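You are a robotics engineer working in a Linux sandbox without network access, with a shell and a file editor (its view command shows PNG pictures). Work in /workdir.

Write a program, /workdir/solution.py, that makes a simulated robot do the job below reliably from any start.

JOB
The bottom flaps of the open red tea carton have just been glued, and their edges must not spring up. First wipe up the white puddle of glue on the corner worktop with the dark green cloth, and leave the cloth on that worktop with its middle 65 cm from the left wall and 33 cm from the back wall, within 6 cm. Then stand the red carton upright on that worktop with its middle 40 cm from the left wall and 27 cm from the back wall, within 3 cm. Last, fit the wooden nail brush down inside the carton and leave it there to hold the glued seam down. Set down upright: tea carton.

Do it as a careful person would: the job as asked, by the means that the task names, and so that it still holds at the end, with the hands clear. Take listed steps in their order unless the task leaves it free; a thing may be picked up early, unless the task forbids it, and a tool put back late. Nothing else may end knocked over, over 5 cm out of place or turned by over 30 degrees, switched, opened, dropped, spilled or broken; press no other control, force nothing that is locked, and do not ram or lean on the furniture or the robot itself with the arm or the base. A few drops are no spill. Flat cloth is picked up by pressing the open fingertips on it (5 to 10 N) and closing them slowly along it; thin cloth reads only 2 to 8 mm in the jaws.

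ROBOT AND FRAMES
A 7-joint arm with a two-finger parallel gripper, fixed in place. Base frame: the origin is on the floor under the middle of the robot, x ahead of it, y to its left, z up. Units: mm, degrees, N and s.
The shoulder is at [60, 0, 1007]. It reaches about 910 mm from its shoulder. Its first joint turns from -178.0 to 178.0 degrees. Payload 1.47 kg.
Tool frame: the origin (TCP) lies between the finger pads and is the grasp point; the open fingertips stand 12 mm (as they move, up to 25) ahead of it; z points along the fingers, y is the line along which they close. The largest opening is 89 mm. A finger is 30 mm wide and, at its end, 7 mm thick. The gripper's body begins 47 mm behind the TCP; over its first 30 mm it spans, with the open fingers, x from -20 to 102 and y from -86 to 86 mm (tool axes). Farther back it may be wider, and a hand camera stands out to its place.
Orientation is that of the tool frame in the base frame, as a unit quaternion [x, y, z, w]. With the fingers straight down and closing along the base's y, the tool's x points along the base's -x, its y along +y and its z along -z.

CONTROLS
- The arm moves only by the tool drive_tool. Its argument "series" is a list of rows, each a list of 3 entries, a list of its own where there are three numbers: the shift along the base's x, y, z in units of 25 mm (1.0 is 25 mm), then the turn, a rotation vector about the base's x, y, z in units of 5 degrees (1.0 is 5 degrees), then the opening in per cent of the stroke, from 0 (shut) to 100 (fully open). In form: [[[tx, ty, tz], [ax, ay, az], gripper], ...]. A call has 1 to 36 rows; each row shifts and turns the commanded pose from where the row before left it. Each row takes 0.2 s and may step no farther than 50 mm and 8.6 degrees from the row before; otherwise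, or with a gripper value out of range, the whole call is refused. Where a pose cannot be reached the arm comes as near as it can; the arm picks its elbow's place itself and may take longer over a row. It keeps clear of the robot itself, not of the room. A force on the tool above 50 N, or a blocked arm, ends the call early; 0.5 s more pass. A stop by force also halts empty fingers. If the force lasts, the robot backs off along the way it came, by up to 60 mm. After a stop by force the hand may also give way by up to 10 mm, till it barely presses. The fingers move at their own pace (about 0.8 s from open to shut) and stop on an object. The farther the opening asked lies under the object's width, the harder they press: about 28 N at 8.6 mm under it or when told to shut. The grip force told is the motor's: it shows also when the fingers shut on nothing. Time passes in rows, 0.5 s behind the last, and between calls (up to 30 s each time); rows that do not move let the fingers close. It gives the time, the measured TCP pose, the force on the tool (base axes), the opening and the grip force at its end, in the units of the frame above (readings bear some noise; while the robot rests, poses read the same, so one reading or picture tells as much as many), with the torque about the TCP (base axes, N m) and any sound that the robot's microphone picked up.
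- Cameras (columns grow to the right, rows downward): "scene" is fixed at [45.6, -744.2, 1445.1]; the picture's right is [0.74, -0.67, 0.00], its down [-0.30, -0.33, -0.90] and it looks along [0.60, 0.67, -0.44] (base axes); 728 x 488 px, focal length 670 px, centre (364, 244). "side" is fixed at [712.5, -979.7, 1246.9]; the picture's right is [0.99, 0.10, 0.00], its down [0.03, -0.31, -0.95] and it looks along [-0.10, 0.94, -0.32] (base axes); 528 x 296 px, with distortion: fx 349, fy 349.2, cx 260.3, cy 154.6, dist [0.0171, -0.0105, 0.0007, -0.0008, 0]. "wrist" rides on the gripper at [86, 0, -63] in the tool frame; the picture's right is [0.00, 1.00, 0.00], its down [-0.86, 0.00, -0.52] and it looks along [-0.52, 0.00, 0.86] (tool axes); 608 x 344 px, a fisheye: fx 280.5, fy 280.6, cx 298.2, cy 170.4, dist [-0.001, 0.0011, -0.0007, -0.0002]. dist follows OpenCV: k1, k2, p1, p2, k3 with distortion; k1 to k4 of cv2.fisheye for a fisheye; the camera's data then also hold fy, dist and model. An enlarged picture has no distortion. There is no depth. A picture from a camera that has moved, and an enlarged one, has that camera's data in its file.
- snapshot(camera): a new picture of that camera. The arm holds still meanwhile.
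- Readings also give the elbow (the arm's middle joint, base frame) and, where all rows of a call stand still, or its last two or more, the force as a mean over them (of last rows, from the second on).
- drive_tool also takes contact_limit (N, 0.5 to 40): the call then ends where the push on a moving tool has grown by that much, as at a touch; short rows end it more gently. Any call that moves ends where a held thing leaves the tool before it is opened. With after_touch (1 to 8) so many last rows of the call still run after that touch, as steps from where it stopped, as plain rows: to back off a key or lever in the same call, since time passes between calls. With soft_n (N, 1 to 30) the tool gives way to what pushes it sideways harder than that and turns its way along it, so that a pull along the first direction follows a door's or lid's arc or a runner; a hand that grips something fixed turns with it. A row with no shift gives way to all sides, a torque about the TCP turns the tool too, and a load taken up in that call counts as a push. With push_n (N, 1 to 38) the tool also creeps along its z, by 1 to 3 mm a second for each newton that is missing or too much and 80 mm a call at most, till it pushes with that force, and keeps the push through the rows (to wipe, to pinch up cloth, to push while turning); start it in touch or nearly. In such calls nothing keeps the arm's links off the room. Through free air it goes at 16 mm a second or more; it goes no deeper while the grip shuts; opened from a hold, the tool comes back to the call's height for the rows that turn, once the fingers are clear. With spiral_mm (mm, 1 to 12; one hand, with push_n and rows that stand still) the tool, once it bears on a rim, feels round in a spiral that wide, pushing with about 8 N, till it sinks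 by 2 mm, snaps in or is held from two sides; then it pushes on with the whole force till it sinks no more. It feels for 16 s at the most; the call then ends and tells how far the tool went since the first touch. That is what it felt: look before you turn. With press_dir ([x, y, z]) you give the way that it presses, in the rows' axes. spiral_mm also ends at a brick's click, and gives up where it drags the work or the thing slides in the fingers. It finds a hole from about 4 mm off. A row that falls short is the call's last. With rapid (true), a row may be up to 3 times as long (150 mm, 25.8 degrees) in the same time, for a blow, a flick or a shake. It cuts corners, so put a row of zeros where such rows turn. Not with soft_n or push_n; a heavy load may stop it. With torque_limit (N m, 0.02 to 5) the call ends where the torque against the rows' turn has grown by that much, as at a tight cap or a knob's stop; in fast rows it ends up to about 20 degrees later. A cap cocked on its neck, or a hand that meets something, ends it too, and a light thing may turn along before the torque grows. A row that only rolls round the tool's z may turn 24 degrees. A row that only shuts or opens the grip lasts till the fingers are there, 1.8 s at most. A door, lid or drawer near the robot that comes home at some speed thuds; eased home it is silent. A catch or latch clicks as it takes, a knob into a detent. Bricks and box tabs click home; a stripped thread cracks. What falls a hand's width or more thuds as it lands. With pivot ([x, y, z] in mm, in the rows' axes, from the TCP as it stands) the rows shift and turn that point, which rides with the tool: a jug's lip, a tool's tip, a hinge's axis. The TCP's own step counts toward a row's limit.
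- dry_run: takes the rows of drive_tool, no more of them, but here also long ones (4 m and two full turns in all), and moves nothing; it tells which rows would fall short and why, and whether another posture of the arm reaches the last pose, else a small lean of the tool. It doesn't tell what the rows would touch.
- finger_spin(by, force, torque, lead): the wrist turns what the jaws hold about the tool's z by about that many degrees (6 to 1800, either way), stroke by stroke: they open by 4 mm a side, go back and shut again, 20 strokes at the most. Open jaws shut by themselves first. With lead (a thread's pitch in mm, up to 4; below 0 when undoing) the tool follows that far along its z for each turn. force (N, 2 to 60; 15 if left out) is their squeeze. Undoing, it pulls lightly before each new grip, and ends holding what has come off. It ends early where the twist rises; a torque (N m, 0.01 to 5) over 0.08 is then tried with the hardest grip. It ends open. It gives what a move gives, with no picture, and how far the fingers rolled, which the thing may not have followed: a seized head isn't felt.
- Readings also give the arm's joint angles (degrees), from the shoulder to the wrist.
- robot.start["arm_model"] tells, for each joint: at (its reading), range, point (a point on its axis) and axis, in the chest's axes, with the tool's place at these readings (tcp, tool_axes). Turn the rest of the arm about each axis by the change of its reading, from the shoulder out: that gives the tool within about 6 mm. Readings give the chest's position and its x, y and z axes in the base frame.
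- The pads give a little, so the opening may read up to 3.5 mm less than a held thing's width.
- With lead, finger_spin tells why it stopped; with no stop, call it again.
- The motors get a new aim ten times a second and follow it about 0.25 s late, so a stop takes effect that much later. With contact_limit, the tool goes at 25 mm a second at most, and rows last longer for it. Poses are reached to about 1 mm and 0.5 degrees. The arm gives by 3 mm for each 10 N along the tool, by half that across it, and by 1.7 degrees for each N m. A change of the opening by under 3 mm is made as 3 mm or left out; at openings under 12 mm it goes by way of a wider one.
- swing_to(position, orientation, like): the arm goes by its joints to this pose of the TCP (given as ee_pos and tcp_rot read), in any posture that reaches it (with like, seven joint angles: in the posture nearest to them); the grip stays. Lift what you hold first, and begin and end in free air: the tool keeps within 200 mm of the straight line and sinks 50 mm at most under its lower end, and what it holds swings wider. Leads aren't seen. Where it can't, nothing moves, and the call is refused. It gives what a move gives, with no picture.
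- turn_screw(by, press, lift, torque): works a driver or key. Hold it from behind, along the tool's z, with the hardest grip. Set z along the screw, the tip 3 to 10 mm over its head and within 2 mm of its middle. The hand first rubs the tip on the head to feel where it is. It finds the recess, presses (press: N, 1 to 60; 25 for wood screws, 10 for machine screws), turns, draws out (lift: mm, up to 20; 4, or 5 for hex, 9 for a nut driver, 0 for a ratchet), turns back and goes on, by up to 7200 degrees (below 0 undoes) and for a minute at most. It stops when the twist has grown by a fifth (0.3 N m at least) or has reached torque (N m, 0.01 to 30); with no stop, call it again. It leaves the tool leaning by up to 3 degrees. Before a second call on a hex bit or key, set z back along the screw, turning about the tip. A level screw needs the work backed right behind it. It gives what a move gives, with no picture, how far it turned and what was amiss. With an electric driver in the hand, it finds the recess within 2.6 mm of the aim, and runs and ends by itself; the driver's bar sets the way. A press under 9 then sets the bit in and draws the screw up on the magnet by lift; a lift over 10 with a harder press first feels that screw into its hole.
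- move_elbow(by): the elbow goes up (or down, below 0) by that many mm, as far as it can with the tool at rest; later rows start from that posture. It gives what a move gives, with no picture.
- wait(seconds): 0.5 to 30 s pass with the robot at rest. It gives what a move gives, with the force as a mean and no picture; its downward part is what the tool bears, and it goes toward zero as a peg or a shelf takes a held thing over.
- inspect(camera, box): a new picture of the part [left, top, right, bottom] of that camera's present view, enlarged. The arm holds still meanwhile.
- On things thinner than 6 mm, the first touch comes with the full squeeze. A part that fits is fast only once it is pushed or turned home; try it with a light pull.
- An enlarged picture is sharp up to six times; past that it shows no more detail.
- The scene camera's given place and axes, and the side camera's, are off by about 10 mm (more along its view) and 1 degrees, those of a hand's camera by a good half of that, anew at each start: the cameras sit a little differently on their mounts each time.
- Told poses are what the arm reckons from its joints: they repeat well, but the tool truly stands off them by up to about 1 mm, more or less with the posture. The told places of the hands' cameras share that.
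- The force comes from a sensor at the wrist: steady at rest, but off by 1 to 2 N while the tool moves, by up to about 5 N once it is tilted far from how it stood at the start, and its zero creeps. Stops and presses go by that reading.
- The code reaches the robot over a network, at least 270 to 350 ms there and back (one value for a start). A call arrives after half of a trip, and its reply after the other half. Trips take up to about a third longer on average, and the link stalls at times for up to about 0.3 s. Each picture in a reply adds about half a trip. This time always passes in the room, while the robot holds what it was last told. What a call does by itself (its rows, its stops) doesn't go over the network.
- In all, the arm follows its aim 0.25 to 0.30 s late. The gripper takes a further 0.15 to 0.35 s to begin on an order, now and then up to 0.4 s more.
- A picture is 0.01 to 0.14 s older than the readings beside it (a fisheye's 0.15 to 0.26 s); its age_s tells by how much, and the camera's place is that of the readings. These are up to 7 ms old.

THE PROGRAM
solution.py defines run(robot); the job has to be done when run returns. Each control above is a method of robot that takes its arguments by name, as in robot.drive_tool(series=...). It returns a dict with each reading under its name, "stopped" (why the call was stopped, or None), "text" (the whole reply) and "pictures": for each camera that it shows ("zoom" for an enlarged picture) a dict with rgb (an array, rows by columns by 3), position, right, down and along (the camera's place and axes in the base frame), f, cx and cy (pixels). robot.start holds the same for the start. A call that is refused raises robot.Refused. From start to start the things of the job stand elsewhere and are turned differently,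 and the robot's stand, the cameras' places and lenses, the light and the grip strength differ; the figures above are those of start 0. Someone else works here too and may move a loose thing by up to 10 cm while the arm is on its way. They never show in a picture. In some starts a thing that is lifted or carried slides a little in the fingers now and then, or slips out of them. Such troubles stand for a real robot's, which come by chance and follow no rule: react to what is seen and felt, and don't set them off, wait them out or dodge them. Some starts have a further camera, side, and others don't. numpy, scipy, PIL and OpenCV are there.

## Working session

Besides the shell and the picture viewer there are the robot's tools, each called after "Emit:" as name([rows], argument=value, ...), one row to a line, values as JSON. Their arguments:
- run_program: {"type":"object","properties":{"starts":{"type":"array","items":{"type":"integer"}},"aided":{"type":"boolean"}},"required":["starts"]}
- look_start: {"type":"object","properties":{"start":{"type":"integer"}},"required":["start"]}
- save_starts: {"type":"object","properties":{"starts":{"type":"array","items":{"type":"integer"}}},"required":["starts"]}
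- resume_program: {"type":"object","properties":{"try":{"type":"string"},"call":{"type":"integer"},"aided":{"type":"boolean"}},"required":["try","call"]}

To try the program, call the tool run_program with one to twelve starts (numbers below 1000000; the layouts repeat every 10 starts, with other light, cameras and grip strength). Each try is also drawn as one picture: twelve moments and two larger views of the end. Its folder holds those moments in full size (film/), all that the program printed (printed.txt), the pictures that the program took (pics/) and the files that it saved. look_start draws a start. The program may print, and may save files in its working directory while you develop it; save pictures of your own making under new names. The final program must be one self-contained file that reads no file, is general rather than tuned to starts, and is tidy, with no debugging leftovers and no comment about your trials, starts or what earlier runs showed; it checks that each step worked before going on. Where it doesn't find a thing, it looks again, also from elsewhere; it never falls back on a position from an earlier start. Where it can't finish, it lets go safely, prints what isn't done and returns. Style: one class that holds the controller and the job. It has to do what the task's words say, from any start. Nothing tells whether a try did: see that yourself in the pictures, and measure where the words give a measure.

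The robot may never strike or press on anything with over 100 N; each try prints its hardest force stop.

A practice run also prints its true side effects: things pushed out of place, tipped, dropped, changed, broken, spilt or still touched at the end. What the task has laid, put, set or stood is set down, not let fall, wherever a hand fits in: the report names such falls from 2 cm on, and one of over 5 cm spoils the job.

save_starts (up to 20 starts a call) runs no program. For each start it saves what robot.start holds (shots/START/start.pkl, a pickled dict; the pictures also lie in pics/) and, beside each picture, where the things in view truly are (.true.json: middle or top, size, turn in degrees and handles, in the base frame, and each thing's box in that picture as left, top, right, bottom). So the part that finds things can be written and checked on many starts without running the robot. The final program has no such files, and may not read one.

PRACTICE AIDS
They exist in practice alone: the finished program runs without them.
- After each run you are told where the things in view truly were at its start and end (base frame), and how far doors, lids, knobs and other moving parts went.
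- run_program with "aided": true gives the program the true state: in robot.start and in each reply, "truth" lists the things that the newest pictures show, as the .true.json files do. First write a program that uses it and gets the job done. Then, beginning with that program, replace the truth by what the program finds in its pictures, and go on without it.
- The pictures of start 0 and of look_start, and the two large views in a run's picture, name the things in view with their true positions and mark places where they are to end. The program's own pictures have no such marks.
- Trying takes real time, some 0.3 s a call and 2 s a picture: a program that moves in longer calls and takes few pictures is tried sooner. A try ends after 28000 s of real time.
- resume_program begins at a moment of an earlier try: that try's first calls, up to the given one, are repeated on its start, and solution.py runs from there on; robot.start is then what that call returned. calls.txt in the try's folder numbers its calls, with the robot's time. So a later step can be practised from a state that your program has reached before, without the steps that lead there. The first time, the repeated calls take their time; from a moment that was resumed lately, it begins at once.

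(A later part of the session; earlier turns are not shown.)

Emit:
run_program(starts=[0,1,2,4,5,7,8,9], aided=true)

```text
start 0: the program ran to its end; ended at 522 s after 187 calls; force stops 0; side effects: none; picture: runs/017_start0/film.png
truly, at the start (base frame, mm): dark green cloth middle [552.0, 113.0, 863.0], its own corners [[598.0, 173.0, 855.0], [588.0, 162.0, 861.0], [612.0, 145.0, 855.0], [555.0, 180.0, 864.0]], 29% lying open; corner worktop top [675.0, -35.0, 850.0], turned -90.0 degrees; tea box middle [735.0, 176.0, 889.0], turned -90.0 degrees; nail brush middle [583.0, 296.0, 867.0], turned 21.0 degrees
truly, at the end (base frame, mm): dark green cloth middle [576.0, -260.0, 873.0], its own corners [[621.0, -224.0, 854.0], [614.0, -228.0, 878.0], [635.0, -243.0, 882.0], [579.0, -211.0, 854.0]], 20% lying open; corner worktop top [675.0, -35.0, 850.0], turned -90.0 degrees; tea box middle [639.0, -10.0, 889.0], turned -88.0 degrees; nail brush middle [640.0, -28.0, 870.0], turned -89.0 degrees; right black switch middle [889.0, 13.0, 999.0], turned to -6.0 degrees (shut -6.0, open 6.0); left black switch middle [889.0, 37.0, 999.0], turned to -6.0 degrees (shut -6.0, open 6.0); baking paper box middle [820.0, 150.0, 874.0], turned -90.0 degrees
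truly, parts that move: right black switch turns from -6 (shut) to 6 (open) degrees: -6 at the start, -6 to -6 on the way, -6 at the end; left black switch turns from -6 (shut) to 6 (open) degrees: -6 at the start, -6 to -6 on the way, -6 at the end; night light switch turns from -8 (shut) to 8 (open) degrees: -8 at the start, -8 to -8 on the way, -8 at the end
The job is done.

start 1: the program ran to its end; ended at 311 s after 113 calls; force stops 0; side effects: none; picture: runs/017_start1/film.png
truly, at the start (base frame, mm): dark green cloth middle [311.0, 470.0, 863.0], its own corners [[301.0, 545.0, 855.0], [301.0, 530.0, 861.0], [330.0, 536.0, 855.0], [265.0, 520.0, 864.0]], 29% lying open; corner worktop top [502.0, 453.0, 850.0], turned -45.0 degrees; tea box middle [410.0, 536.0, 889.0], turned -45.0 degrees; nail brush middle [179.0, 630.0, 867.0], turned -99.0 degrees
truly, at the end (base frame, mm): dark green cloth middle [589.0, 218.0, 870.0], its own corners [[654.0, 261.0, 870.0], [642.0, 254.0, 889.0], [644.0, 242.0, 859.0], [619.0, 279.0, 866.0]], 21% lying open; corner worktop top [502.0, 453.0, 850.0], turned -45.0 degrees; tea box middle [452.0, 445.0, 889.0], turned -45.0 degrees; nail brush middle [464.0, 435.0, 870.0], turned -43.0 degrees; right black switch middle [620.0, 638.0, 999.0], turned to -6.0 degrees (shut -6.0, open 6.0); left black switch middle [603.0, 655.0, 999.0], turned to -6.0 degrees (shut -6.0, open 6.0); baking paper box middle [486.0, 674.0, 874.0], turned -45.0 degrees
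truly, parts that move: right black switch turns from -6 (shut) to 6 (open) degrees: -6 at the start, -6 to -6 on the way, -6 at the end; left black switch turns from -6 (shut) to 6 (open) degrees: -6 at the start, -6 to -6 on the way, -6 at the end; night light switch turns from -8 (shut) to 8 (open) degrees: -8 at the start, -8 to -8 on the way, -8 at the end
The job is done.

start 2: the program ran to its end; ended at 286 s after 106 calls; force stops 0; side effects: none; picture: runs/017_start2/film.png
truly, at the start (base frame, mm): dark green cloth middle [311.0, 400.0, 863.0], its own corners [[300.0, 474.0, 855.0], [301.0, 460.0, 861.0], [330.0, 465.0, 855.0], [265.0, 449.0, 864.0]], 29% lying open; corner worktop top [502.0, 382.0, 850.0], turned -45.0 degrees; tea box middle [311.0, 624.0, 889.0], turned -45.0 degrees; nail brush middle [208.0, 496.0, 867.0], turned 141.0 degrees
truly, at the end (base frame, mm): dark green cloth middle [586.0, 155.0, 868.0], its own corners [[609.0, 199.0, 853.0], [570.0, 213.0, 853.0], [597.0, 219.0, 858.0], [534.0, 187.0, 855.0]], 24% lying open; corner worktop top [502.0, 382.0, 850.0], turned -45.0 degrees; tea box middle [452.0, 373.0, 889.0], turned -44.0 degrees; nail brush middle [465.0, 363.0, 870.0], turned 134.0 degrees; right black switch middle [619.0, 567.0, 999.0], turned to -6.0 degrees (shut -6.0, open 6.0); left black switch middle [602.0, 584.0, 999.0], turned to -6.0 degrees (shut -6.0, open 6.0); baking paper box middle [468.0, 621.0, 874.0], turned -45.0 degrees
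truly, parts that move: right black switch turns from -6 (shut) to 6 (open) degrees: -6 at the start, -6 to -6 on the way, -6 at the end; left black switch turns from -6 (shut) to 6 (open) degrees: -6 at the start, -6 to -6 on the way, -6 at the end; night light switch turns from -8 (shut) to 8 (open) degrees: -8 at the start, -8 to -8 on the way, -8 at the end
The job is done.

start 4: the program ran to its end; ended at 307 s after 104 calls; force stops 0; side effects: none; picture: runs/017_start4/film.png
truly, at the start (base frame, mm): dark green cloth middle [205.0, 506.0, 863.0], its own corners [[194.0, 580.0, 855.0], [195.0, 566.0, 861.0], [224.0, 571.0, 855.0], [159.0, 555.0, 864.0]], 29% lying open; corner worktop top [396.0, 488.0, 850.0], turned -45.0 degrees; tea box middle [115.0, 706.0, 889.0], turned -45.0 degrees; nail brush middle [63.0, 610.0, 867.0], turned -10.0 degrees
truly, at the end (base frame, mm): dark green cloth middle [483.0, 261.0, 870.0], its own corners [[508.0, 310.0, 853.0], [473.0, 319.0, 856.0], [499.0, 325.0, 863.0], [471.0, 284.0, 853.0]], 22% lying open; corner worktop top [396.0, 488.0, 850.0], turned -45.0 degrees; tea box middle [346.0, 481.0, 889.0], turned -45.0 degrees; nail brush middle [288.0, 586.0, 868.0], turned 53.0 degrees; night light switch middle [757.0, 382.0, 996.0], turned to -8.0 degrees (shut -8.0, open 8.0); right black switch middle [513.0, 673.0, 999.0], turned to -6.0 degrees (shut -6.0, open 6.0); left black switch middle [496.0, 690.0, 999.0], turned to -6.0 degrees (shut -6.0, open 6.0); night light middle [777.0, 402.0, 1020.0], turned -45.0 degrees; bottle top middle [693.0, 85.0, 857.0], turned -45.0 degrees
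truly, parts that move: night light switch turns from -8 (shut) to 8 (open) degrees: -8 at the start, -8 to -8 on the way, -8 at the end; right black switch turns from -6 (shut) to 6 (open) degrees: -6 at the start, -6 to -6 on the way, -6 at the end; left black switch turns from -6 (shut) to 6 (open) degrees: -6 at the start, -6 to -6 on the way, -6 at the end
Stopped: the hand does not get to the brush. Not done: fitting the brush into the carton; the last check of the cloth's and the carton's place.

start 5: the program ran to its end; ended at 246 s after 87 calls; force stops 0; side effects: none; picture: runs/017_start5/film.png
truly, at the start (base frame, mm): dark green cloth middle [435.0, -275.0, 863.0], its own corners [[510.0, -265.0, 855.0], [495.0, -266.0, 861.0], [501.0, -295.0, 855.0], [485.0, -230.0, 864.0]], 29% lying open; corner worktop top [417.0, -467.0, 850.0], turned -135.0 degrees; tea box middle [673.0, -293.0, 889.0], turned -135.0 degrees; nail brush middle [562.0, -211.0, 867.0], turned 23.0 degrees
truly, at the end (base frame, mm): dark green cloth middle [192.0, -556.0, 871.0], its own corners [[241.0, -579.0, 853.0], [249.0, -549.0, 860.0], [255.0, -574.0, 871.0], [224.0, -514.0, 854.0]], 22% lying open; corner worktop top [417.0, -467.0, 850.0], turned -135.0 degrees; tea box middle [417.0, -412.0, 889.0], turned -135.0 degrees; nail brush middle [442.0, -392.0, 898.0], turned 45.0 degrees; mug middle [406.0, -387.0, 1379.0], turned 105.0 degrees; baking paper box middle [658.0, -431.0, 874.0], turned -135.0 degrees; left black switch middle [620.0, -567.0, 999.0], turned to -6.0 degrees (shut -6.0, open 6.0); right black switch middle [603.0, -584.0, 999.0], turned to -6.0 degrees (shut -6.0, open 6.0)
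truly, parts that move: left black switch turns from -6 (shut) to 6 (open) degrees: -6 at the start, -6 to -6 on the way, -6 at the end; right black switch turns from -6 (shut) to 6 (open) degrees: -6 at the start, -6 to -6 on the way, -6 at the end; night light switch turns from -8 (shut) to 8 (open) degrees: -8 at the start, -8 to -8 on the way, -8 at the end
Stopped: the brush sits askew in the carton. Not done: fitting the brush into the carton; the last check of the cloth's and the carton's place.

start 7: the program ran to its end; ended at 416 s after 170 calls; force stops 0; side effects: none; picture: runs/017_start7/film.png
truly, at the start (base frame, mm): dark green cloth middle [275.0, 506.0, 863.0], its own corners [[265.0, 581.0, 855.0], [265.0, 566.0, 861.0], [295.0, 571.0, 855.0], [230.0, 555.0, 864.0]], 29% lying open; corner worktop top [466.0, 488.0, 850.0], turned -45.0 degrees; tea box middle [436.0, 634.0, 889.0], turned -45.0 degrees; nail brush middle [169.0, 610.0, 867.0], turned -3.0 degrees; spray bottle trigger middle [630.0, -234.0, 1075.0], turned to -0.0 degrees (shut 0.0, open 20.0)
truly, at the end (base frame, mm): dark green cloth middle [554.0, 261.0, 871.0], its own corners [[580.0, 308.0, 853.0], [549.0, 315.0, 860.0], [573.0, 323.0, 870.0], [512.0, 295.0, 854.0]], 22% lying open; corner worktop top [466.0, 488.0, 850.0], turned -45.0 degrees; tea box middle [416.0, 478.0, 889.0], turned -44.0 degrees; nail brush middle [353.0, 543.0, 897.0], turned -44.0 degrees; right black switch middle [584.0, 673.0, 999.0], turned to -6.0 degrees (shut -6.0, open 6.0); left black switch middle [567.0, 690.0, 999.0], turned to -6.0 degrees (shut -6.0, open 6.0); night light switch middle [827.0, 382.0, 996.0], turned to -8.0 degrees (shut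 -8.0, open 8.0)
truly, parts that move: spray bottle trigger turns from 0 (shut) to 20 (open) degrees: -0 at the start, -0 to -0 on the way, -0 at the end; right black switch turns from -6 (shut) to 6 (open) degrees: -6 at the start, -6 to -6 on the way, -6 at the end; left black switch turns from -6 (shut) to 6 (open) degrees: -6 at the start, -6 to -6 on the way, -6 at the end; night light switch turns from -8 (shut) to 8 (open) degrees: -8 at the start, -8 to -8 on the way, -8 at the end
Stopped: the brush is not to be found. Not done: fitting the brush into the carton; the last check of the cloth's and the carton's place.

start 8: the program ran to its end; ended at 380 s after 135 calls; force stops 0; side effects: none; picture: runs/017_start8/film.png
truly, at the start (base frame, mm): dark green cloth middle [275.0, 506.0, 863.0], its own corners [[265.0, 581.0, 855.0], [265.0, 566.0, 861.0], [295.0, 571.0, 855.0], [230.0, 555.0, 864.0]], 29% lying open; corner worktop top [466.0, 488.0, 850.0], turned -45.0 degrees; tea box middle [238.0, 722.0, 889.0], turned -45.0 degrees; nail brush middle [179.0, 635.0, 867.0], turned -169.0 degrees
truly, at the end (base frame, mm): dark green cloth middle [554.0, 261.0, 868.0], its own corners [[576.0, 305.0, 853.0], [539.0, 319.0, 853.0], [566.0, 326.0, 861.0], [502.0, 295.0, 855.0]], 24% lying open; corner worktop top [466.0, 488.0, 850.0], turned -45.0 degrees; tea box middle [416.0, 481.0, 889.0], turned -44.0 degrees; nail brush middle [425.0, 474.0, 870.0], turned -44.0 degrees; right black switch middle [584.0, 673.0, 999.0], turned to -6.0 degrees (shut -6.0, open 6.0); left black switch middle [567.0, 690.0, 999.0], turned to -6.0 degrees (shut -6.0, open 6.0); baking paper box middle [431.0, 728.0, 874.0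], turned -45.0 degrees; night light switch middle [827.0, 382.0, 996.0], turned to -8.0 degrees (shut -8.0, open 8.0)
truly, parts that move: right black switch turns from -6 (shut) to 6 (open) degrees: -6 at the start, -6 to -6 on the way, -6 at the end; left black switch turns from -6 (shut) to 6 (open) degrees: -6 at the start, -6 to -6 on the way, -6 at the end; night light switch turns from -8 (shut) to 8 (open) degrees: -8 at the start, -8 to -8 on the way, -8 at the end
The job is done.

start 9: the program ran to its end; ended at 326 s after 116 calls; force stops 0; side effects: none; picture: runs/017_start9/film.png
truly, at the start (base frame, mm): dark green cloth middle [452.0, 163.0, 863.0], its own corners [[498.0, 223.0, 855.0], [488.0, 212.0, 861.0], [512.0, 195.0, 855.0], [455.0, 230.0, 864.0]], 29% lying open; corner worktop top [575.0, 15.0, 850.0], turned -90.0 degrees; tea box middle [613.0, 236.0, 889.0], turned -90.0 degrees; nail brush middle [481.0, 369.0, 867.0], turned 114.0 degrees
truly, at the end (base frame, mm): dark green cloth middle [474.0, -206.0, 867.0], its own corners [[520.0, -190.0, 853.0], [502.0, -153.0, 853.0], [526.0, -166.0, 858.0], [458.0, -146.0, 857.0]], 24% lying open; corner worktop top [575.0, 15.0, 850.0], turned -90.0 degrees; tea box middle [533.0, 49.0, 889.0], turned -90.0 degrees; nail brush middle [534.0, 33.0, 870.0], turned 90.0 degrees; right black switch middle [789.0, 63.0, 999.0], turned to -6.0 degrees (shut -6.0, open 6.0); left black switch middle [789.0, 87.0, 999.0], turned to -6.0 degrees (shut -6.0, open 6.0); baking paper box middle [720.0, 194.0, 874.0], turned -90.0 degrees
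truly, parts that move: right black switch turns from -6 (shut) to 6 (open) degrees: -6 at the start, -6 to -6 on the way, -6 at the end; left black switch turns from -6 (shut) to 6 (open) degrees: -6 at the start, -6 to -6 on the way, -6 at the end; night light switch turns from -8 (shut) to 8 (open) degrees: -8 at the start, -8 to -8 on the way, -8 at the end
The job is done.
```

```bash
cd /workdir && ls && ls dev src && wc -l src/* && cat dev/build.sh dev/faults.sh
```

```text
__pycache__
dev
pics
runs
shots
solution.py
src
start0
view
dev:
base.py
build.sh
cam.py
faults.sh
feas.py
iktest.py
mont.py
off.py
overlay.py
py
room.py
showlog.py
sl.py
tail_common.py
tail_full.py
tail_gather.py
tr.sh

src:
00_head.py
10_geom.py
20_move.py
25_plan.py
30_cam.py
40_room.py
45_room2.py
47_room3.py
50_things.py
60_grip.py
70_cloth.py
80_carton.py
85_brush.py
90_job.py
   72 src/00_head.py
  127 src/10_geom.py
   43 src/20_move.py
  120 src/25_plan.py
   65 src/30_cam.py
   64 src/40_room.py
   70 src/45_room2.py
   68 src/47_room3.py
  194 src/50_things.py
  167 src/60_grip.py
  104 src/70_cloth.py
   31 src/80_carton.py
  101 src/85_brush.py
   32 src/90_job.py
 1258 total
#!/bin/bash
cd /workdir
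if [ "$1" = final ]; then cat src/*.py > solution.py; else cat src/*.py dev/tail_common.py dev/tail_$1.py > solution.py; fi
python -m py_compile solution.py && wc -l solution.py
#!/bin/bash
cd /workdir; dev/build.sh full; sed -i "s/^FAULTS = {}/FAULTS = $1/" solution.py
```

```bash
cd /workdir && cat src/00_head.py src/10_geom.py src/20_move.py src/25_plan.py
```

```text
"""Wipe up the glue, put the cloth aside, stand the tea carton in its place and fit the nail brush into it.

Everything is reckoned in a room frame that the hand camera measures anew at each start: the origin is the
worktop's corner between the left and the back wall, x runs along the back wall, y points into it, z is up.
Lengths are in mm, angles in degrees. A pose is a pair (position, rotation matrix).
"""
import itertools

import cv2
import numpy as np
from scipy import ndimage
from scipy.optimize import least_squares, minimize
from scipy.spatial.transform import Rotation

UP = np.array([0.0, 0.0, 1.0])

CLOTH_GOAL, CLOTH_SLACK = np.array([650.0, -330.0, 0.0]), 35.0
CARTON_GOAL, CARTON_SLACK = np.array([400.0, -270.0, 0.0]), 14.0

SIZES = {"carton": np.array([140.0, 66.0, 78.0]), "brush": np.array([95.0, 36.0, 34.0]),
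         "cloth": np.array([120.0, 120.0, 44.0])}
# Level rectangles (half length, half width, height over the middle) of the carton's walls and the brush's back.
RINGS = {"carton": np.array([(69, 30, -39), (69, 32, 3), (63.5, 27.3, 41)]),
         "brush": np.array([(42, 13, 0), (46, 17, 0), (47, 18, 12), (43, 15, 17), (0.1, 0.1, 17)])}
WALL_SLOPE = 8.0        # by which the carton's end walls lean in
BRUSH_TILT = 47.0       # at which the brush goes into the carton
BRUSH_SEAT = (28, 46)   # heights between which the fingertips meet a brush that lies flat in the carton

# The fingers' openings: before a grasp, asked in it, read while the thing is held, and to let it go.
OPENINGS = {"cloth": 67, "carton": 28, "brush": 58}
SQUEEZES = {"cloth": 0, "carton": 0, "brush": 22}
GRIP_WIDTHS = {"cloth": (1.5, 45), "carton": (1.2, 12), "brush": (27, 41)}
RELEASES = {"cloth": 72, "carton": 24, "brush": 46}
LIFTS = {"cloth": 45, "carton": 18, "brush": 22}
CLOTH_HEIGHTS = (0, 110, 140)   # of the hand on its way with the cloth; at 0 it goes straight
ATTEMPTS = 8
STROKE = 89.0
TIGHTEST_ELBOW = 167.0

USUAL_HEIGHT = 850.0    # of a worktop; only the first guess for measuring it
WORKTOP_DEPTH = 440.0
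WALL_PANEL = 10.0       # thickness of the panel on the back wall

# What the arm has to keep off, as boxes (lowest corner, highest corner).
FURNITURE = {
    "left wall": ((-500, -1500, -900), (0, 500, 1500)),
    "back wall": ((-500, 0, -900), (1500, 500, 1500)),
    "worktop": ((0, -440, -900), (1500, 0, 0)),
    "wall cabinet": ((0, -425, 460), (840, 0, 1500)),
    "cabinet handles": ((350, -462, 530), (490, -425, 800)),
    "things along the back wall": ((0, -86, 0), (1500, 0, 50)),
    "things on the next worktop": ((850, -1500, -900), (1500, 0, 350)),
}
AMPLE, TIGHT = 20.0, 4.0    # clearance that is sought, and the least that is accepted


class GlueJob:
    """The robot's controller and the job that it does."""

    def __init__(self, robot):
        self.robot = robot
        self.state = robot.start
        self.arm = {key: np.array(value, float) for key, value in robot.start["arm_model"].items()}
        self.axes, self.origin = np.eye(3), np.array([0.0, 0.0, USUAL_HEIGHT])
        self.camera_error = np.zeros(6)
        self.opening = robot.start["grip_width"]
        self.furniture = {}
        self.things = {}
        self.fallen = set()
        self.skins = {}
        self.held, self.in_hand = None, None

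    # ------------------------------------------------------------------ geometry

    @staticmethod
    def turn(vector):
        """Rotation matrix of a rotation vector in degrees."""
        return cv2.Rodrigues(np.radians(np.asarray(vector, float)))[0]

    @staticmethod
    def turn_between(before, after):
        """Rotation vector in degrees that leads from one orientation to another."""
        return Rotation.from_matrix(after @ before.T).as_rotvec(degrees=True)

    @staticmethod
    def heading(azimuth):
        return np.array([np.cos(np.radians(azimuth)), np.sin(np.radians(azimuth)), 0.0])

    @staticmethod
    def azimuth(vector):
        return np.degrees(np.arctan2(vector[1], vector[0]))

    def hand(self, yaw, lean=0.0, towards=-90.0):
        """Orientation with the fingers down and the camera at azimuth yaw, the wrist then leant over."""
        upright = np.column_stack([self.heading(yaw), self.heading(yaw - 90), -UP])
        return self.turn(lean * self.heading(towards + 90)) @ upright

    def yaw_and_tilt(self, rotation):
        """Splits an orientation so that the yaw never wraps except where the camera faces the robot."""
        axis = np.cross(-UP, rotation[:, 2])
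        tilt = axis / (np.linalg.norm(axis) + 1e-9) * np.degrees(np.arccos(np.clip(-rotation[2, 2], -1, 1)))
        return (self.azimuth(self.turn(-tilt) @ rotation[:, 0]) + 90) % 360 - 90, tilt

    def to_room(self, point):
        return (np.asarray(point, float) - self.origin) @ self.axes

    def shift_frame(self, origin, yaw=0.0):
        """Moves the room frame to a point of itself and turns it there."""
        self.origin = self.origin + self.axes @ origin
        self.axes = self.axes @ self.turn(yaw * UP)

    @property
    def pose(self):
        return self.to_room(self.state["ee_pos"]), self.axes.T @ Rotation.from_quat(self.state["tcp_rot"]).as_matrix()

    @property
    def joints(self):
        return np.array(self.state["joint angles"], float)

    @property
    def shoulder(self):
        return self.chain(self.joints)[0][1]

    # ------------------------------------------------------------------ the arm's model

    def chain(self, joints):
        """Points and axes of the joints, and the tool's pose."""
        rotation = self.axes.T @ np.array(self.state["chest axes"]).T
        shift = self.to_room(self.state["chest position"])
        points, axes = [], []
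        for angle, point, axis in zip(joints - self.arm["at"], self.arm["point"], self.arm["axis"]):
            points.append(rotation @ point + shift)
            axes.append(rotation @ axis)
            rotation = rotation @ self.turn(axis * angle)
            shift = points[-1] - rotation @ point
        return np.array(points), np.array(axes), (rotation @ self.arm["tcp"] + shift, rotation @ self.arm["tool_axes"].T)

    def track(self, joints, pose, rounds=2, free=np.ones(7)):
        """Joint angles that the least joint motion leads to at a pose, or None where it is out of reach."""
        for _ in range(rounds):
            points, axes, (position, rotation) = self.chain(joints)
            error = np.r_[pose[0] - position, 300 * cv2.Rodrigues(pose[1] @ rotation.T)[0].ravel()]
            jacobian = np.hstack([np.cross(axes, position - points), 300 * axes]).T * free
            step = np.degrees(jacobian.T @ np.linalg.solve(jacobian @ jacobian.T + np.eye(6), error))
            joints = joints + np.clip(step, -25, 25)
        inside = np.all((joints > self.arm["range"][:, 0] + 4) & (joints < self.arm["range"][:, 1] - 4))
        return joints if inside and joints[3] < TIGHTEST_ELBOW and np.linalg.norm(error) < 12 else None

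    def posture(self, pose):
        """Joint angles for a pose with the elbow straight up, or None."""
        reach = self.azimuth(self.axes @ (pose[0] - 200 * pose[1][:, 2] - self.shoulder))
        roll = reach - self.azimuth(self.axes[:, 0]) - self.yaw_and_tilt(pose[1])[0]
        seed = np.array([reach, 0, 0, 100, 0, 75, (roll + 180) % 360 - 180])
        return self.track(seed, pose, rounds=9, free=np.array([1, 1, 0, 1, 1, 1, 1]))

    @staticmethod
    def tip_length(opening):
        """How far the fingertips stand ahead of the TCP."""
        return np.sqrt(55 ** 2 - (opening / 2 - 9) ** 2) - 29.3

    def body_balls(self, joints, opening, load):
        """Centres and radii of balls that cover the pads (8), the finger links (4), the load, the hand and the arm."""
        points, axes, (position, rotation) = self.chain(joints)
        tip, half, sides = self.tip_length(opening), opening / 2, (-1, 1)
        local = [(x, side * (half + 4), tip - back, 6) for x in (-9, 9) for side in sides for back in (6, 22)]
        local += [(0, side * (half + out), tip - back, 15.5) for side in sides for out, back in ((12, 45), (26, 62))]
        local += list(load) + [(0, side * y, z, r) for side in sides for y, z, r in ((25, -77, 30), (18, -110, 38))]
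        local = np.array(local + [(-44, 0, -98, 26), (88, 0, -66, 22), (60, 0, -100, 14)], float)
        forearm = np.array([(back, 0, 50) for back in range(150, 345, 24)] + [
            (135, 10, 46), (120, 20, 42), (105, 30, 40), (90, 40, 38), (60, 52, 36), (30, 58, 36), (0, 58, 38)])
        top = points[6] - 97 * axes[6]
        centres = np.vstack([position + local[:, :3] @ rotation.T,
                             points[4] - np.outer(forearm[:, 0], axes[4]) - np.outer(forearm[:, 1], axes[5]),
                             np.linspace(points[4], top, 3), np.linspace(top, points[6], 4), points[3]])
        return centres, np.r_[local[:, 3], forearm[:, 2], [44] * 7, 62]

    def clearance(self, joints, opening, load=(), touch=()):
        """Least distance of the robot and its load from the furniture and the loose things.

        The fingers and the load may touch what is named in touch, and the pads the worktop.
        """
        centres, radii = self.body_balls(joints, opening, load)
        least = np.inf
        for name, (middle, rotation, size) in {**self.furniture, **self.things}.items():
            outside = np.abs((centres - middle) @ rotation) - size / 2
            gaps = np.linalg.norm(np.maximum(outside, 0), axis=1) + np.minimum(outside.max(axis=1), 0) - radii
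            first = 12 + len(load) if name in touch else 8 if name == "worktop" else 0
            least = min(least, gaps[first:].min())
        return least

    def between(self, start, goal, stride=30.0, swivel=7.5):
        """Evenly spaced poses after start, up to goal."""
        (yaw0, tilt0), (yaw1, tilt1) = self.yaw_and_tilt(start[1]), self.yaw_and_tilt(goal[1])
        count = int(np.ceil(max(np.linalg.norm(goal[0] - start[0]) / stride, 1e-3,
                                (abs(yaw1 - yaw0) + np.linalg.norm(tilt1 - tilt0)) / swivel)))
        return [(start[0] + k * (goal[0] - start[0]),
                 self.turn(tilt0 + k * (tilt1 - tilt0)) @ self.hand(yaw0 + k * (yaw1 - yaw0)))
                for k in np.arange(1, count + 1) / count]

    # ------------------------------------------------------------------ moving

    def drive(self, rows, **options):
        """Sends rows (shift, turn, opening) given in the room frame; tells why the arm stopped, or None."""
        series = [[(self.axes @ shift / 25).tolist(), (self.axes @ turn / 5).tolist(), float(100 * opening / STROKE)]
                  for shift, turn, opening in rows]
        self.opening = rows[-1][2]
        for first in range(0, len(series), 36):
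            self.state = self.robot.drive_tool(series=series[first:first + 36], **options)
            if self.state["stopped"]:
                break
        return self.state["stopped"]

    def still(self, openings):
        return [(np.zeros(3), np.zeros(3), opening) for opening in openings]

    def follow(self, poses, stride=30.0, swivel=7.5, **options):
        """Leads the tool along straight lines through some poses; tells whether it got to the last one."""
        path = [self.pose]
        for pose in poses:
            path += self.between(path[-1], pose, stride, swivel)
        rows = [(b[0] - a[0], self.turn_between(a[1], b[1]), self.opening) for a, b in zip(path, path[1:])]
        stopped = self.drive(rows + self.still([self.opening]), **options)
        return not stopped and self.is_at(poses[-1])

    def is_at(self, pose):
        position, rotation = self.pose
        return np.linalg.norm(position - pose[0]) < 6 and np.linalg.norm(self.turn_between(rotation, pose[1])) < 3

    def set_opening(self, opening, steps=1):
        """Opens or shuts the fingers, slowly if in many steps. Under 13 mm the gripper cannot make small steps."""
        if abs(opening - self.opening) > 1:
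            widths = np.linspace(self.opening, opening, steps + 1)[1:-1]
            self.drive(self.still([*widths[widths > 13], opening, opening, opening]))

    def swing(self, pose):
        """Goes to a pose by the joints, which also brings the elbow back up."""
        joints = self.posture(pose)
        self.state = self.robot.swing_to(
            position=(self.origin + self.axes @ pose[0]).tolist(),
            orientation=Rotation.from_matrix(self.axes @ pose[1]).as_quat().tolist(),
            like=joints.tolist())

    # ------------------------------------------------------------------ planning

    def rehearse(self, joints, poses, opening, load=(), touch=(), floor=-np.inf):
        """Least clearance along straight lines through some poses, and the joint angles at their end.

        Gives up with (-inf, None) where a pose is out of reach or the clearance falls to floor.
        """
        if joints is None:
            return -np.inf, None
        least, pose = np.inf, self.chain(joints)[2]
        for goal in poses:
            for step in self.between(pose, goal, stride=20):
                joints = self.track(joints, step)
                least = -np.inf if joints is None else min(least, self.clearance(joints, opening, load, touch))
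                if least <= floor:
                    return -np.inf, None
            pose = goal
        return least, joints

    @staticmethod
    def routes(start, goal, heights, loaded):
        """Ways from one pose to another, the lowest and plainest first. A load rises as late as it can."""
        back = (start[0] - goal[0]) * (1, 1, 0)
        for short in (140, 180) if loaded and goal[0][2] > start[0][2] + 30 else ():
            high = goal[0] + back * min(1, short / (np.linalg.norm(back) + 1e-9))
            yield [(np.r_[high[:2], start[0][2]], goal[1]), (high, goal[1]), goal]
        levels = [(max(start[0][2], height), max(goal[0][2], height)) for height in heights]
        levels += [(height, height) for height in (min(start[0][2], goal[0][2]), 130)]
        for first, last in dict.fromkeys(levels):
            a, b = np.r_[start[0][:2], first], np.r_[goal[0][:2], last]
            yield [(a, start[1]), (b, goal[1]), goal]
            for corner in (np.array([b[0], a[1], max(first, last)]), np.array([a[0], b[1], max(first, last)])):
                for rotation in (start[1], goal[1]):
                    yield [(a, start[1]), (corner, rotation), (b, goal[1]), goal]

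    def detours(self, start, goal):
        """Ways through a pose picked at random, for where no plain way is free."""
        random = np.random.default_rng(0)
        yaws = sorted(self.yaw_and_tilt(pose[1])[0] for pose in (start, goal))
        for _ in range(200):
            spot = start[0] + random.uniform() * (goal[0] - start[0]) + random.normal(0, 70, 3)
            leaning = self.hand(random.uniform(*yaws), random.uniform(10, 50), random.uniform(-170, -10))
            rotation = (start[1], goal[1], leaning, leaning)[random.integers(4)]
            yield [(np.r_[spot[:2], random.uniform(90, 180)], rotation), goal]

    def best_route(self, joints, goal, opening, load=(), touch=(), heights=(0, 120, 160), search=False):
        """Clearance, final joint angles and poses of the first way that is as free as its ends allow."""
        ends = [joints, self.posture(goal)]
        best = (-np.inf, None, None)
        if any(end is None for end in ends):
            return best
        start = self.chain(joints)[2]
        enough = min(AMPLE, *(self.clearance(end, opening, load, touch) - 3 for end in ends))
        searches = [(self.routes(start, goal, heights, len(load) > 0), enough)]
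        if search:
            searches.append((self.detours(start, goal), min(enough, 2 * TIGHT)))
        for ways, wanted in searches:
            for poses in itertools.takewhile(lambda _: best[0] < wanted, ways):
                least, end = self.rehearse(joints, poses, opening, load, touch, floor=best[0] + 2)
                if end is not None:
                    best = (least, end, poses)
        return best

    @staticmethod
    def awkwardness(joints):
        """What an elbow that is swivelled far to the side costs, in mm of clearance."""
        return np.inf if joints is None else max(abs(joints[2]) - 50, 0) / 5

    @property
    def hub(self):
        """A pose in free air before the robot, where the arm may swing by its joints."""
        shoulder = self.shoulder
        return np.array([shoulder[0], max(shoulder[1] + 340, -400), 195]), self.hand(90, 38)

    def go(self, goal, then=((), ())):
        """Takes the empty hand to a pose, by way of the hub if that leaves more room; tells whether it got there.

        then: poses that are to follow, and the things that they may touch.
        """
        def weigh(joints):
            least, end, poses = self.best_route(joints, goal, self.opening, search=True)
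            after = self.rehearse(end, then[0], self.opening, (), then[1])[0]
            return min(least, after, AMPLE) - self.awkwardness(end), least, poses

        merit, least, poses = weigh(self.joints)
        if merit < AMPLE and weigh(self.posture(self.hub))[0] > merit + 3:
            self.go_home()
            merit, least, poses = weigh(self.joints)
        return least >= self.least_room() and self.follow(poses)

    def least_room(self):
        """The clearance that a way must keep; less than usual where the hand is in a tight spot already."""
        return min(TIGHT, self.clearance(self.joints, self.opening) - 3)

    def go_home(self):
        """Takes the empty hand to the hub and brings the elbow back up; tells whether it got there."""
        least, _, poses = self.best_route(self.joints, self.hub, self.opening, search=True)
        gently = {} if least >= TIGHT else {"contact_limit": 6}
        if least < min(0, self.least_room()) or not self.follow(poses, **gently):
            return False
        if abs(self.joints[2]) > 10:
            self.swing(self.hub)
        return True

    def viewing_pose(self, target, yaw, lean, distance, towards=None):
        """A pose from which the hand camera sees a point a little above the middle of its picture."""
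        rotation = self.hand(yaw, lean, yaw + 180 if towards is None else towards)
        sight = rotation @ np.array([-0.37, 0, 0.93])
        return target - distance * sight - rotation @ np.array([86, 0, -63]), rotation

    def look_at(self, target, choices):
        """Takes a picture of a point from the first free one of some (yaw, lean, distance), or gives None."""
        for wanted in (AMPLE, TIGHT):
            for choice in choices:
                pose = self.viewing_pose(target, *choice)
                joints = self.posture(pose)
                if joints is not None and self.clearance(joints, self.opening) >= wanted and self.go(pose):
                    return self.look()
        return None
```

```bash
cd /workdir && cat src/30_cam.py src/40_room.py src/45_room2.py src/47_room3.py
```

```text
    # ------------------------------------------------------------------ cameras

    def camera(self, view):
        """A picture's camera place and axes (as rows) in the room frame."""
        axes = np.array([view["right"], view["down"], view["along"]])
        error = self.camera_error if view["on_hand"] else np.zeros(6)
        return self.to_room(view["position"] + error[:3] @ axes), self.turn(error[3:]) @ axes @ self.axes

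    def project(self, view, points):
        place, axes = self.camera(view)
        local = (np.asarray(points, float) - place) @ axes.T
        radius = np.hypot(local[..., 0], local[..., 1]) + 1e-9
        angle = np.arctan2(radius, local[..., 2])
        if view.get("model") == "fisheye":
            bent = angle * np.polyval(np.r_[view["dist"][::-1], 1], np.minimum(angle, 1.5) ** 2)
        else:
            bent = np.tan(np.minimum(angle, 1.5))
        return local[..., :2] * (bent / radius)[..., None] * (view["f"], view.get("fy", view["f"])) + (view["cx"], view["cy"])

    def on_level(self, view, pixels, height):
        """Where the rays of some pixels meet a level plane."""
        place, axes = self.camera(view)
        flat = (np.asarray(pixels, float) - (view["cx"], view["cy"])) / (view["f"], view.get("fy", view["f"]))
        bent = np.linalg.norm(flat, axis=-1, keepdims=True) + 1e-9
        if view.get("model") == "fisheye":
            angle = bent / np.polyval(np.r_[view["dist"][::-1], 1], bent ** 2)
        else:
            angle = np.arctan(bent)
        rays = np.concatenate([flat / bent * np.sin(angle), np.cos(angle)], axis=-1) @ axes
        return place + rays * (height - place[2]) / np.minimum(rays[..., 2:], -1e-3)

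    def prepare(self, picture, on_hand=True):
        """Adds to a picture its log colours and the mask of the pixels that show the room."""
        view = dict(picture, on_hand=on_hand)
        smooth = cv2.GaussianBlur(picture["rgb"].astype(np.float32), (0, 0), 0.8)
        view["log"] = np.log(smooth + 4)
        free = np.zeros(smooth.shape[:2], np.uint8)
        cv2.circle(free, (round(view["cx"]), round(view["cy"])), round(view["f"] * 1.04) if on_hand else 9999, 1, -1)
        if on_hand:
            position, rotation = self.pose
            width = self.state["grip_width"]
            for side in (-1, 1):
                finger = np.array(list(itertools.product(
                    (-19, 19), side * (width / 2 + np.array([-5, 17])), (self.tip_length(width) + 5, -45))))
                outline = self.project(view, position + finger @ rotation.T)
                cv2.fillConvexPoly(free, cv2.convexHull(outline.astype(np.int32)), 0)
        view["free"] = free.astype(np.float32)
        return view

    def look(self, camera="wrist"):
        return self.prepare(self.robot.snapshot(camera=camera)["pictures"][camera], camera == "wrist")

    def sample(self, view, image, points):
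        """Values of an image at the pixels that show a grid of points; NaN where they are hidden."""
        pixels = self.project(view, points).astype(np.float32)
        values = cv2.remap(image, pixels, None, cv2.INTER_LINEAR)
        values[cv2.remap(view["free"], pixels, None, cv2.INTER_LINEAR) < 0.99] = np.nan
        return values

    @staticmethod
    def grid(middle, reach, pitch):
        """A level grid of points: rows run along x, columns along y."""
        x, y = np.meshgrid(*(np.arange(-r, r + pitch / 2, pitch) for r in np.broadcast_to(reach, 2)))
        return np.dstack([x, y, 0 * x]) + middle

    # ------------------------------------------------------------------ measuring the room

    def green_patch(self, view, height=15.0):
        """Outline of the largest dark green patch within reach, laid on a level plane; None if there is none."""
        log = view["log"]
        green = (log[..., 1] - log[..., 0] > 0.42) & (log[..., 1] - log[..., 2] > 0.1) & (view["free"] > 0)
        green = cv2.morphologyEx(green.astype(np.uint8), cv2.MORPH_CLOSE, np.ones((3, 3)))
        best, best_area = None, 2500
        for contour in cv2.findContours(green, cv2.RETR_EXTERNAL, cv2.CHAIN_APPROX_NONE)[0]:
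            outline = self.on_level(view, contour[:, 0], height)[:, :2].astype(np.float32)
            area = cv2.contourArea(outline)
            if best_area < area < 40000 and np.linalg.norm(outline.mean(axis=0) - self.shoulder[:2]) < 850:
                best, best_area = outline, area
        return best

    @staticmethod
    def middle_of(outline):
        moments = cv2.moments(outline.astype(np.float32))
        return np.array([moments["m10"], moments["m01"], 0.0]) / moments["m00"]

    def furniture_yaw(self, views, middle):
        """Direction, within a quarter turn, that the straight level edges round a point share."""
        angles, weights = [], []
        for view in views:
            plan = self.sample(view, view["log"].mean(axis=2), self.grid(middle, 400, 2))
            grey = np.clip((np.nan_to_num(plan, nan=3.0) - 1.5) * 62, 0, 255).astype(np.uint8)
            seen = ndimage.binary_erosion(np.isfinite(plan), iterations=4)
            lines = cv2.createLineSegmentDetector().detect(grey)[0]
            for x0, y0, x1, y1 in [] if lines is None else lines[:, 0]:
                if seen[int((y0 + y1) / 2), int((x0 + x1) / 2)]:
                    angles.append(self.azimuth((x1 - x0, y1 - y0)))
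                    weights.append(np.hypot(x1 - x0, y1 - y0) ** 2)
        if not angles:
            raise RuntimeError("no edge of the furniture is to be seen")
        trials = np.arange(-45, 45, 0.1)
        apart = (np.subtract.outer(trials, angles) + 45) % 90 - 45
        return trials[np.argmax(np.exp(-0.5 * (apart / 1.2) ** 2) @ weights)]

    def face_the_worktop(self, hand_view):
        """Puts the frame under the shoulder with y towards the back wall; gives the cloth's rough place."""
        others = [self.prepare(picture, False) for name, picture in self.robot.start["pictures"].items() if name != "wrist"]
        for view in [hand_view] + others:
            outline = self.green_patch(view)
            if outline is not None:
                below = self.shoulder * (1, 1, 0)
                self.shift_frame(below, self.azimuth(self.middle_of(outline) - below) - 90)
                self.shift_frame(np.zeros(3), self.furniture_yaw([hand_view], self.middle_of(self.green_patch(view))))
                return self.middle_of(self.green_patch(view))
        raise RuntimeError("no camera shows the cloth")

    def first_views(self, cloth):
        """Comes down from the start pose, well clear of the wall cabinet, and looks ahead, right and left."""
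        position, rotation = self.pose
        level = self.shoulder[2] + 45
        self.follow([(np.r_[position[:2] * 0.92, min(position[2], level)], rotation)])
        ahead = np.array([0, np.clip(cloth[1] - 50, 345, 450), level])
        self.swing((ahead, self.hand(90, 40)))
        self.set_opening(STROKE)
        views = [self.look()]
        for spot, yaw in ((ahead, 180), (ahead, 0), (ahead + (np.clip(cloth[0] + 10, -260, -60), 0, 0), 90)):
            self.follow([(spot, self.hand(yaw, 40))])
            views.append(self.look())
        return views

    def white_patches(self, view):
        """Pixel outlines of flat, puddle-sized patches that are brighter than all round them, sharpest first."""
        blue = view["log"][..., 2]
        slope = np.hypot(*np.gradient(blue))
        hidden = cv2.dilate((view["free"] == 0).astype(np.uint8), np.ones((5, 5)), borderValue=1, borderType=cv2.BORDER_CONSTANT)
        found = []
        for level in np.arange(blue.max() - 0.2, np.median(blue), -0.12):
            for contour in cv2.findContours((blue > level).astype(np.uint8), cv2.RETR_EXTERNAL, cv2.CHAIN_APPROX_NONE)[0]:
                column, row = contour[:, 0].T
                if len(contour) < 40 or hidden[row, column].any():
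                    continue
                outline = self.on_level(view, contour[:, 0], 0)[:, :2].astype(np.float32)
                area = cv2.contourArea(outline)
                round_enough = area > 0.88 * cv2.contourArea(cv2.convexHull(outline)) and area > 1.1 * cv2.minEnclosingCircle(outline)[1] ** 2
                inner = view["log"][int(row.mean()), int(column.mean())]
                if 900 < area < 16000 and round_enough and np.ptp(inner) < 0.42:
                    found.append((np.percentile(slope[row, column], 20), contour[:, 0]))
        return [contour for sharpness, contour in sorted(found, key=lambda item: -item[0]) if sharpness > 0.08]

    def puddle_outline(self, view, near, within):
        """The puddle's edge in a picture, to a fraction of a pixel, or None."""
        for contour in self.white_patches(view):
            rough = self.on_level(view, contour, 0)
            if np.linalg.norm(self.middle_of(rough[:, :2]) - near) < within:
                smooth = ndimage.gaussian_filter1d(contour.astype(float), 2, axis=0, mode="wrap")
                normal = (np.roll(smooth, 1, axis=0) - np.roll(smooth, -1, axis=0))[:, ::-1] * (1, -1)
                normal /= np.linalg.norm(normal, axis=1, keepdims=True) + 1e-9
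                offsets = np.linspace(-4, 4, 17)
                rays = (smooth[:, None] + offsets[:, None] * normal[:, None]).astype(np.float32)
                steps = np.diff(cv2.remap(np.exp(view["log"][..., 2]), rays, None, cv2.INTER_LINEAR), axis=1) ** 2 + 1e-6
                return smooth + normal * (steps @ (offsets[1:] - 0.25) / steps.sum(axis=1))[:, None]
        return None

    def find_puddle(self, views):
        """Rough place of the white patch that most pictures agree on."""
        places = [[self.middle_of(self.on_level(view, contour, 0)[:, :2]) for contour in self.white_patches(view)[:8]] for view in views]
        best, most = None, 1.0
        for place in itertools.chain(*places):
            votes = sum(max([np.exp(-np.linalg.norm(other - place) / 80) for other in seen], default=0) for seen in places)
            if votes > most and np.linalg.norm(place[:2] - self.shoulder[:2]) < 800:
                best, most = place, votes
        return best

    def calibrate(self, views, puddle):
        """Finds the worktop's height and how the hand camera truly sits: so that all pictures show one puddle."""
        sights = [(view, self.puddle_outline(view, puddle, 60)) for view in views]
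        sights = [(view, pixels) for view, pixels in sights if pixels is not None]
        if len(sights) < 2:
            raise RuntimeError("the puddle is not seen from two sides")

        def shapes(guess):
            self.camera_error = guess[:6]
            rows = []
            for view, pixels in sights:
                m = cv2.moments(self.on_level(view, pixels, guess[6])[:, :2].astype(np.float32))
                size = np.sqrt(m["m00"])
                rows.append([m["m10"] / m["m00"], m["m01"] / m["m00"], 0.4 * size,
                             4 * (m["mu20"] - m["mu02"]) / size ** 3, 8 * m["mu11"] / size ** 3])
            return np.array(rows)

        def misfit(guess):
            rows = shapes(guess)
            return np.r_[(rows - rows.mean(axis=0)).ravel() / 0.5, guess[:6] / (4, 4, 10, 0.6, 0.6, 0.6)]

        start = np.r_[self.camera_error, 0.0]
        fit = start + least_squares(lambda step: misfit(start + step - 10), np.full(7, 10.0), diff_step=0.005, loss="soft_l1", f_scale=2).x - 10
        rows = shapes(fit)
        self.shift_frame(fit[6] * UP)
        return np.r_[np.median(rows[:, :2], axis=0), 0]

    def steps(self, views, shade, line, across, places, width):
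        """Mean rise of a shade across a level line, for each picture and each place that the line may have.

        Also gives how much of the line each picture shows there. Coloured things are left out.
        """
        points = line[:, None] + np.outer(places, across)
        colours = np.array([self.sample(view, view["log"], points) for view in views])
        profiles = np.where(np.abs(colours[..., 0] - colours[..., 1]) < 0.35, colours @ shade, np.nan)
        level = ndimage.uniform_filter1d(np.nan_to_num(profiles), width, axis=2)
        level[ndimage.maximum_filter1d(np.isnan(profiles), width, axis=2, mode="constant", cval=True)] = np.nan
        rise = np.clip(np.roll(level, -width // 2, axis=2) - np.roll(level, width // 2, axis=2), -0.5, 0.5)
        seen = np.isfinite(rise).mean(axis=1)
        return np.nan_to_num(rise).mean(axis=1) / (seen + 1e-6), seen

    def find_walls(self, views, puddle):
        """Moves the frame's origin into the corner of the walls; gives the puddle's place in the new frame."""
        def pooled(rise, seen):
            return (rise * seen).sum(axis=0) / (seen.sum(axis=0) + 0.4)

        known = self.origin + self.axes @ puddle
        self.shift_frame(puddle, self.furniture_yaw(views, puddle))
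        x, y = np.eye(3)[:2]

        # The front edge shows in every picture; a worktop's depth behind it the darker wall panel begins.
        places = np.arange(self.shoulder[1] + 150, 0)
        rise, seen = self.steps(views, (0, 0, 1), np.outer(np.arange(-250, 300, 6), x), y, places, 4)
        edge = (np.sqrt(np.abs(rise)) * (seen > 0.15)).sum(axis=0)
        line = np.outer(np.arange(0, 450, 6), x)
        foot = -pooled(*self.steps(views, (0.3, 0.4, 0.3), line, y, places + WORKTOP_DEPTH - WALL_PANEL, 6))
        both = edge / edge.max() + 0.6 * ndimage.maximum_filter1d(foot, 21) / foot.max()
        front = places[np.argmax(both)]
        back = (2 * front + places[np.argmax(np.where(np.abs(places - front) < 25, foot, 0))]) / 3 + WORKTOP_DEPTH

        # The left wall is paler and less brown than the worktop.
        places = np.arange(-900, -40)
        line = np.outer(np.arange(front + 15, front + 330, 5), y)
        broad = pooled(*self.steps(views, (-1, 0, 1.3), line, x, places, 30))
        sharp = pooled(*self.steps(views, (-0.5, 0, 1.5), line, x, places, 6))
        left = places[np.argmin(np.where(np.abs(places - places[np.argmin(broad)]) < 30, sharp, 0))]
        if broad.min() > -0.08:
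            raise RuntimeError("the left wall is not to be seen")

        self.shift_frame(np.array([left, back, 0.0]))
        self.furniture = {name: (np.add(low, high) / 2, np.eye(3), np.subtract(high, low)) for name, (low, high) in FURNITURE.items()}
        return self.to_room(known)

    def survey(self):
        """Measures the room, the hand camera's error and where the loose things lie; gives the puddle's outline."""
        views = [self.prepare(self.robot.start["pictures"]["wrist"])]
        views += self.first_views(self.face_the_worktop(views[0]))
        puddle = self.find_puddle(views)
        if puddle is None:
            for sideways in (-70, 70):
                self.follow([(np.r_[sideways, self.pose[0][1:]], self.hand(90, 25))])
                views.append(self.look())
            puddle = self.find_puddle(views)
        if puddle is None:
            raise RuntimeError("the puddle is not to be seen")
        puddle = self.find_walls(views, self.calibrate(views, puddle))
        self.note_things(views)
        for yaw, lean in ((215, 10), (165, 15), (90, 25), (15, 15), (-35, 10)):
            view = self.look_at(puddle, [(yaw, lean + more, 175 + 2 * more, -90) for more in (0, 10, -8)])
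            views += [view] if view else []
        puddle = self.find_walls(views, self.calibrate(views, puddle))
        self.note_things(views[:5])
        edges = ((view, self.puddle_outline(view, puddle, 60)) for view in views[::-1])
        return next(self.on_level(view, pixels, 0) for view, pixels in edges if pixels is not None)
```

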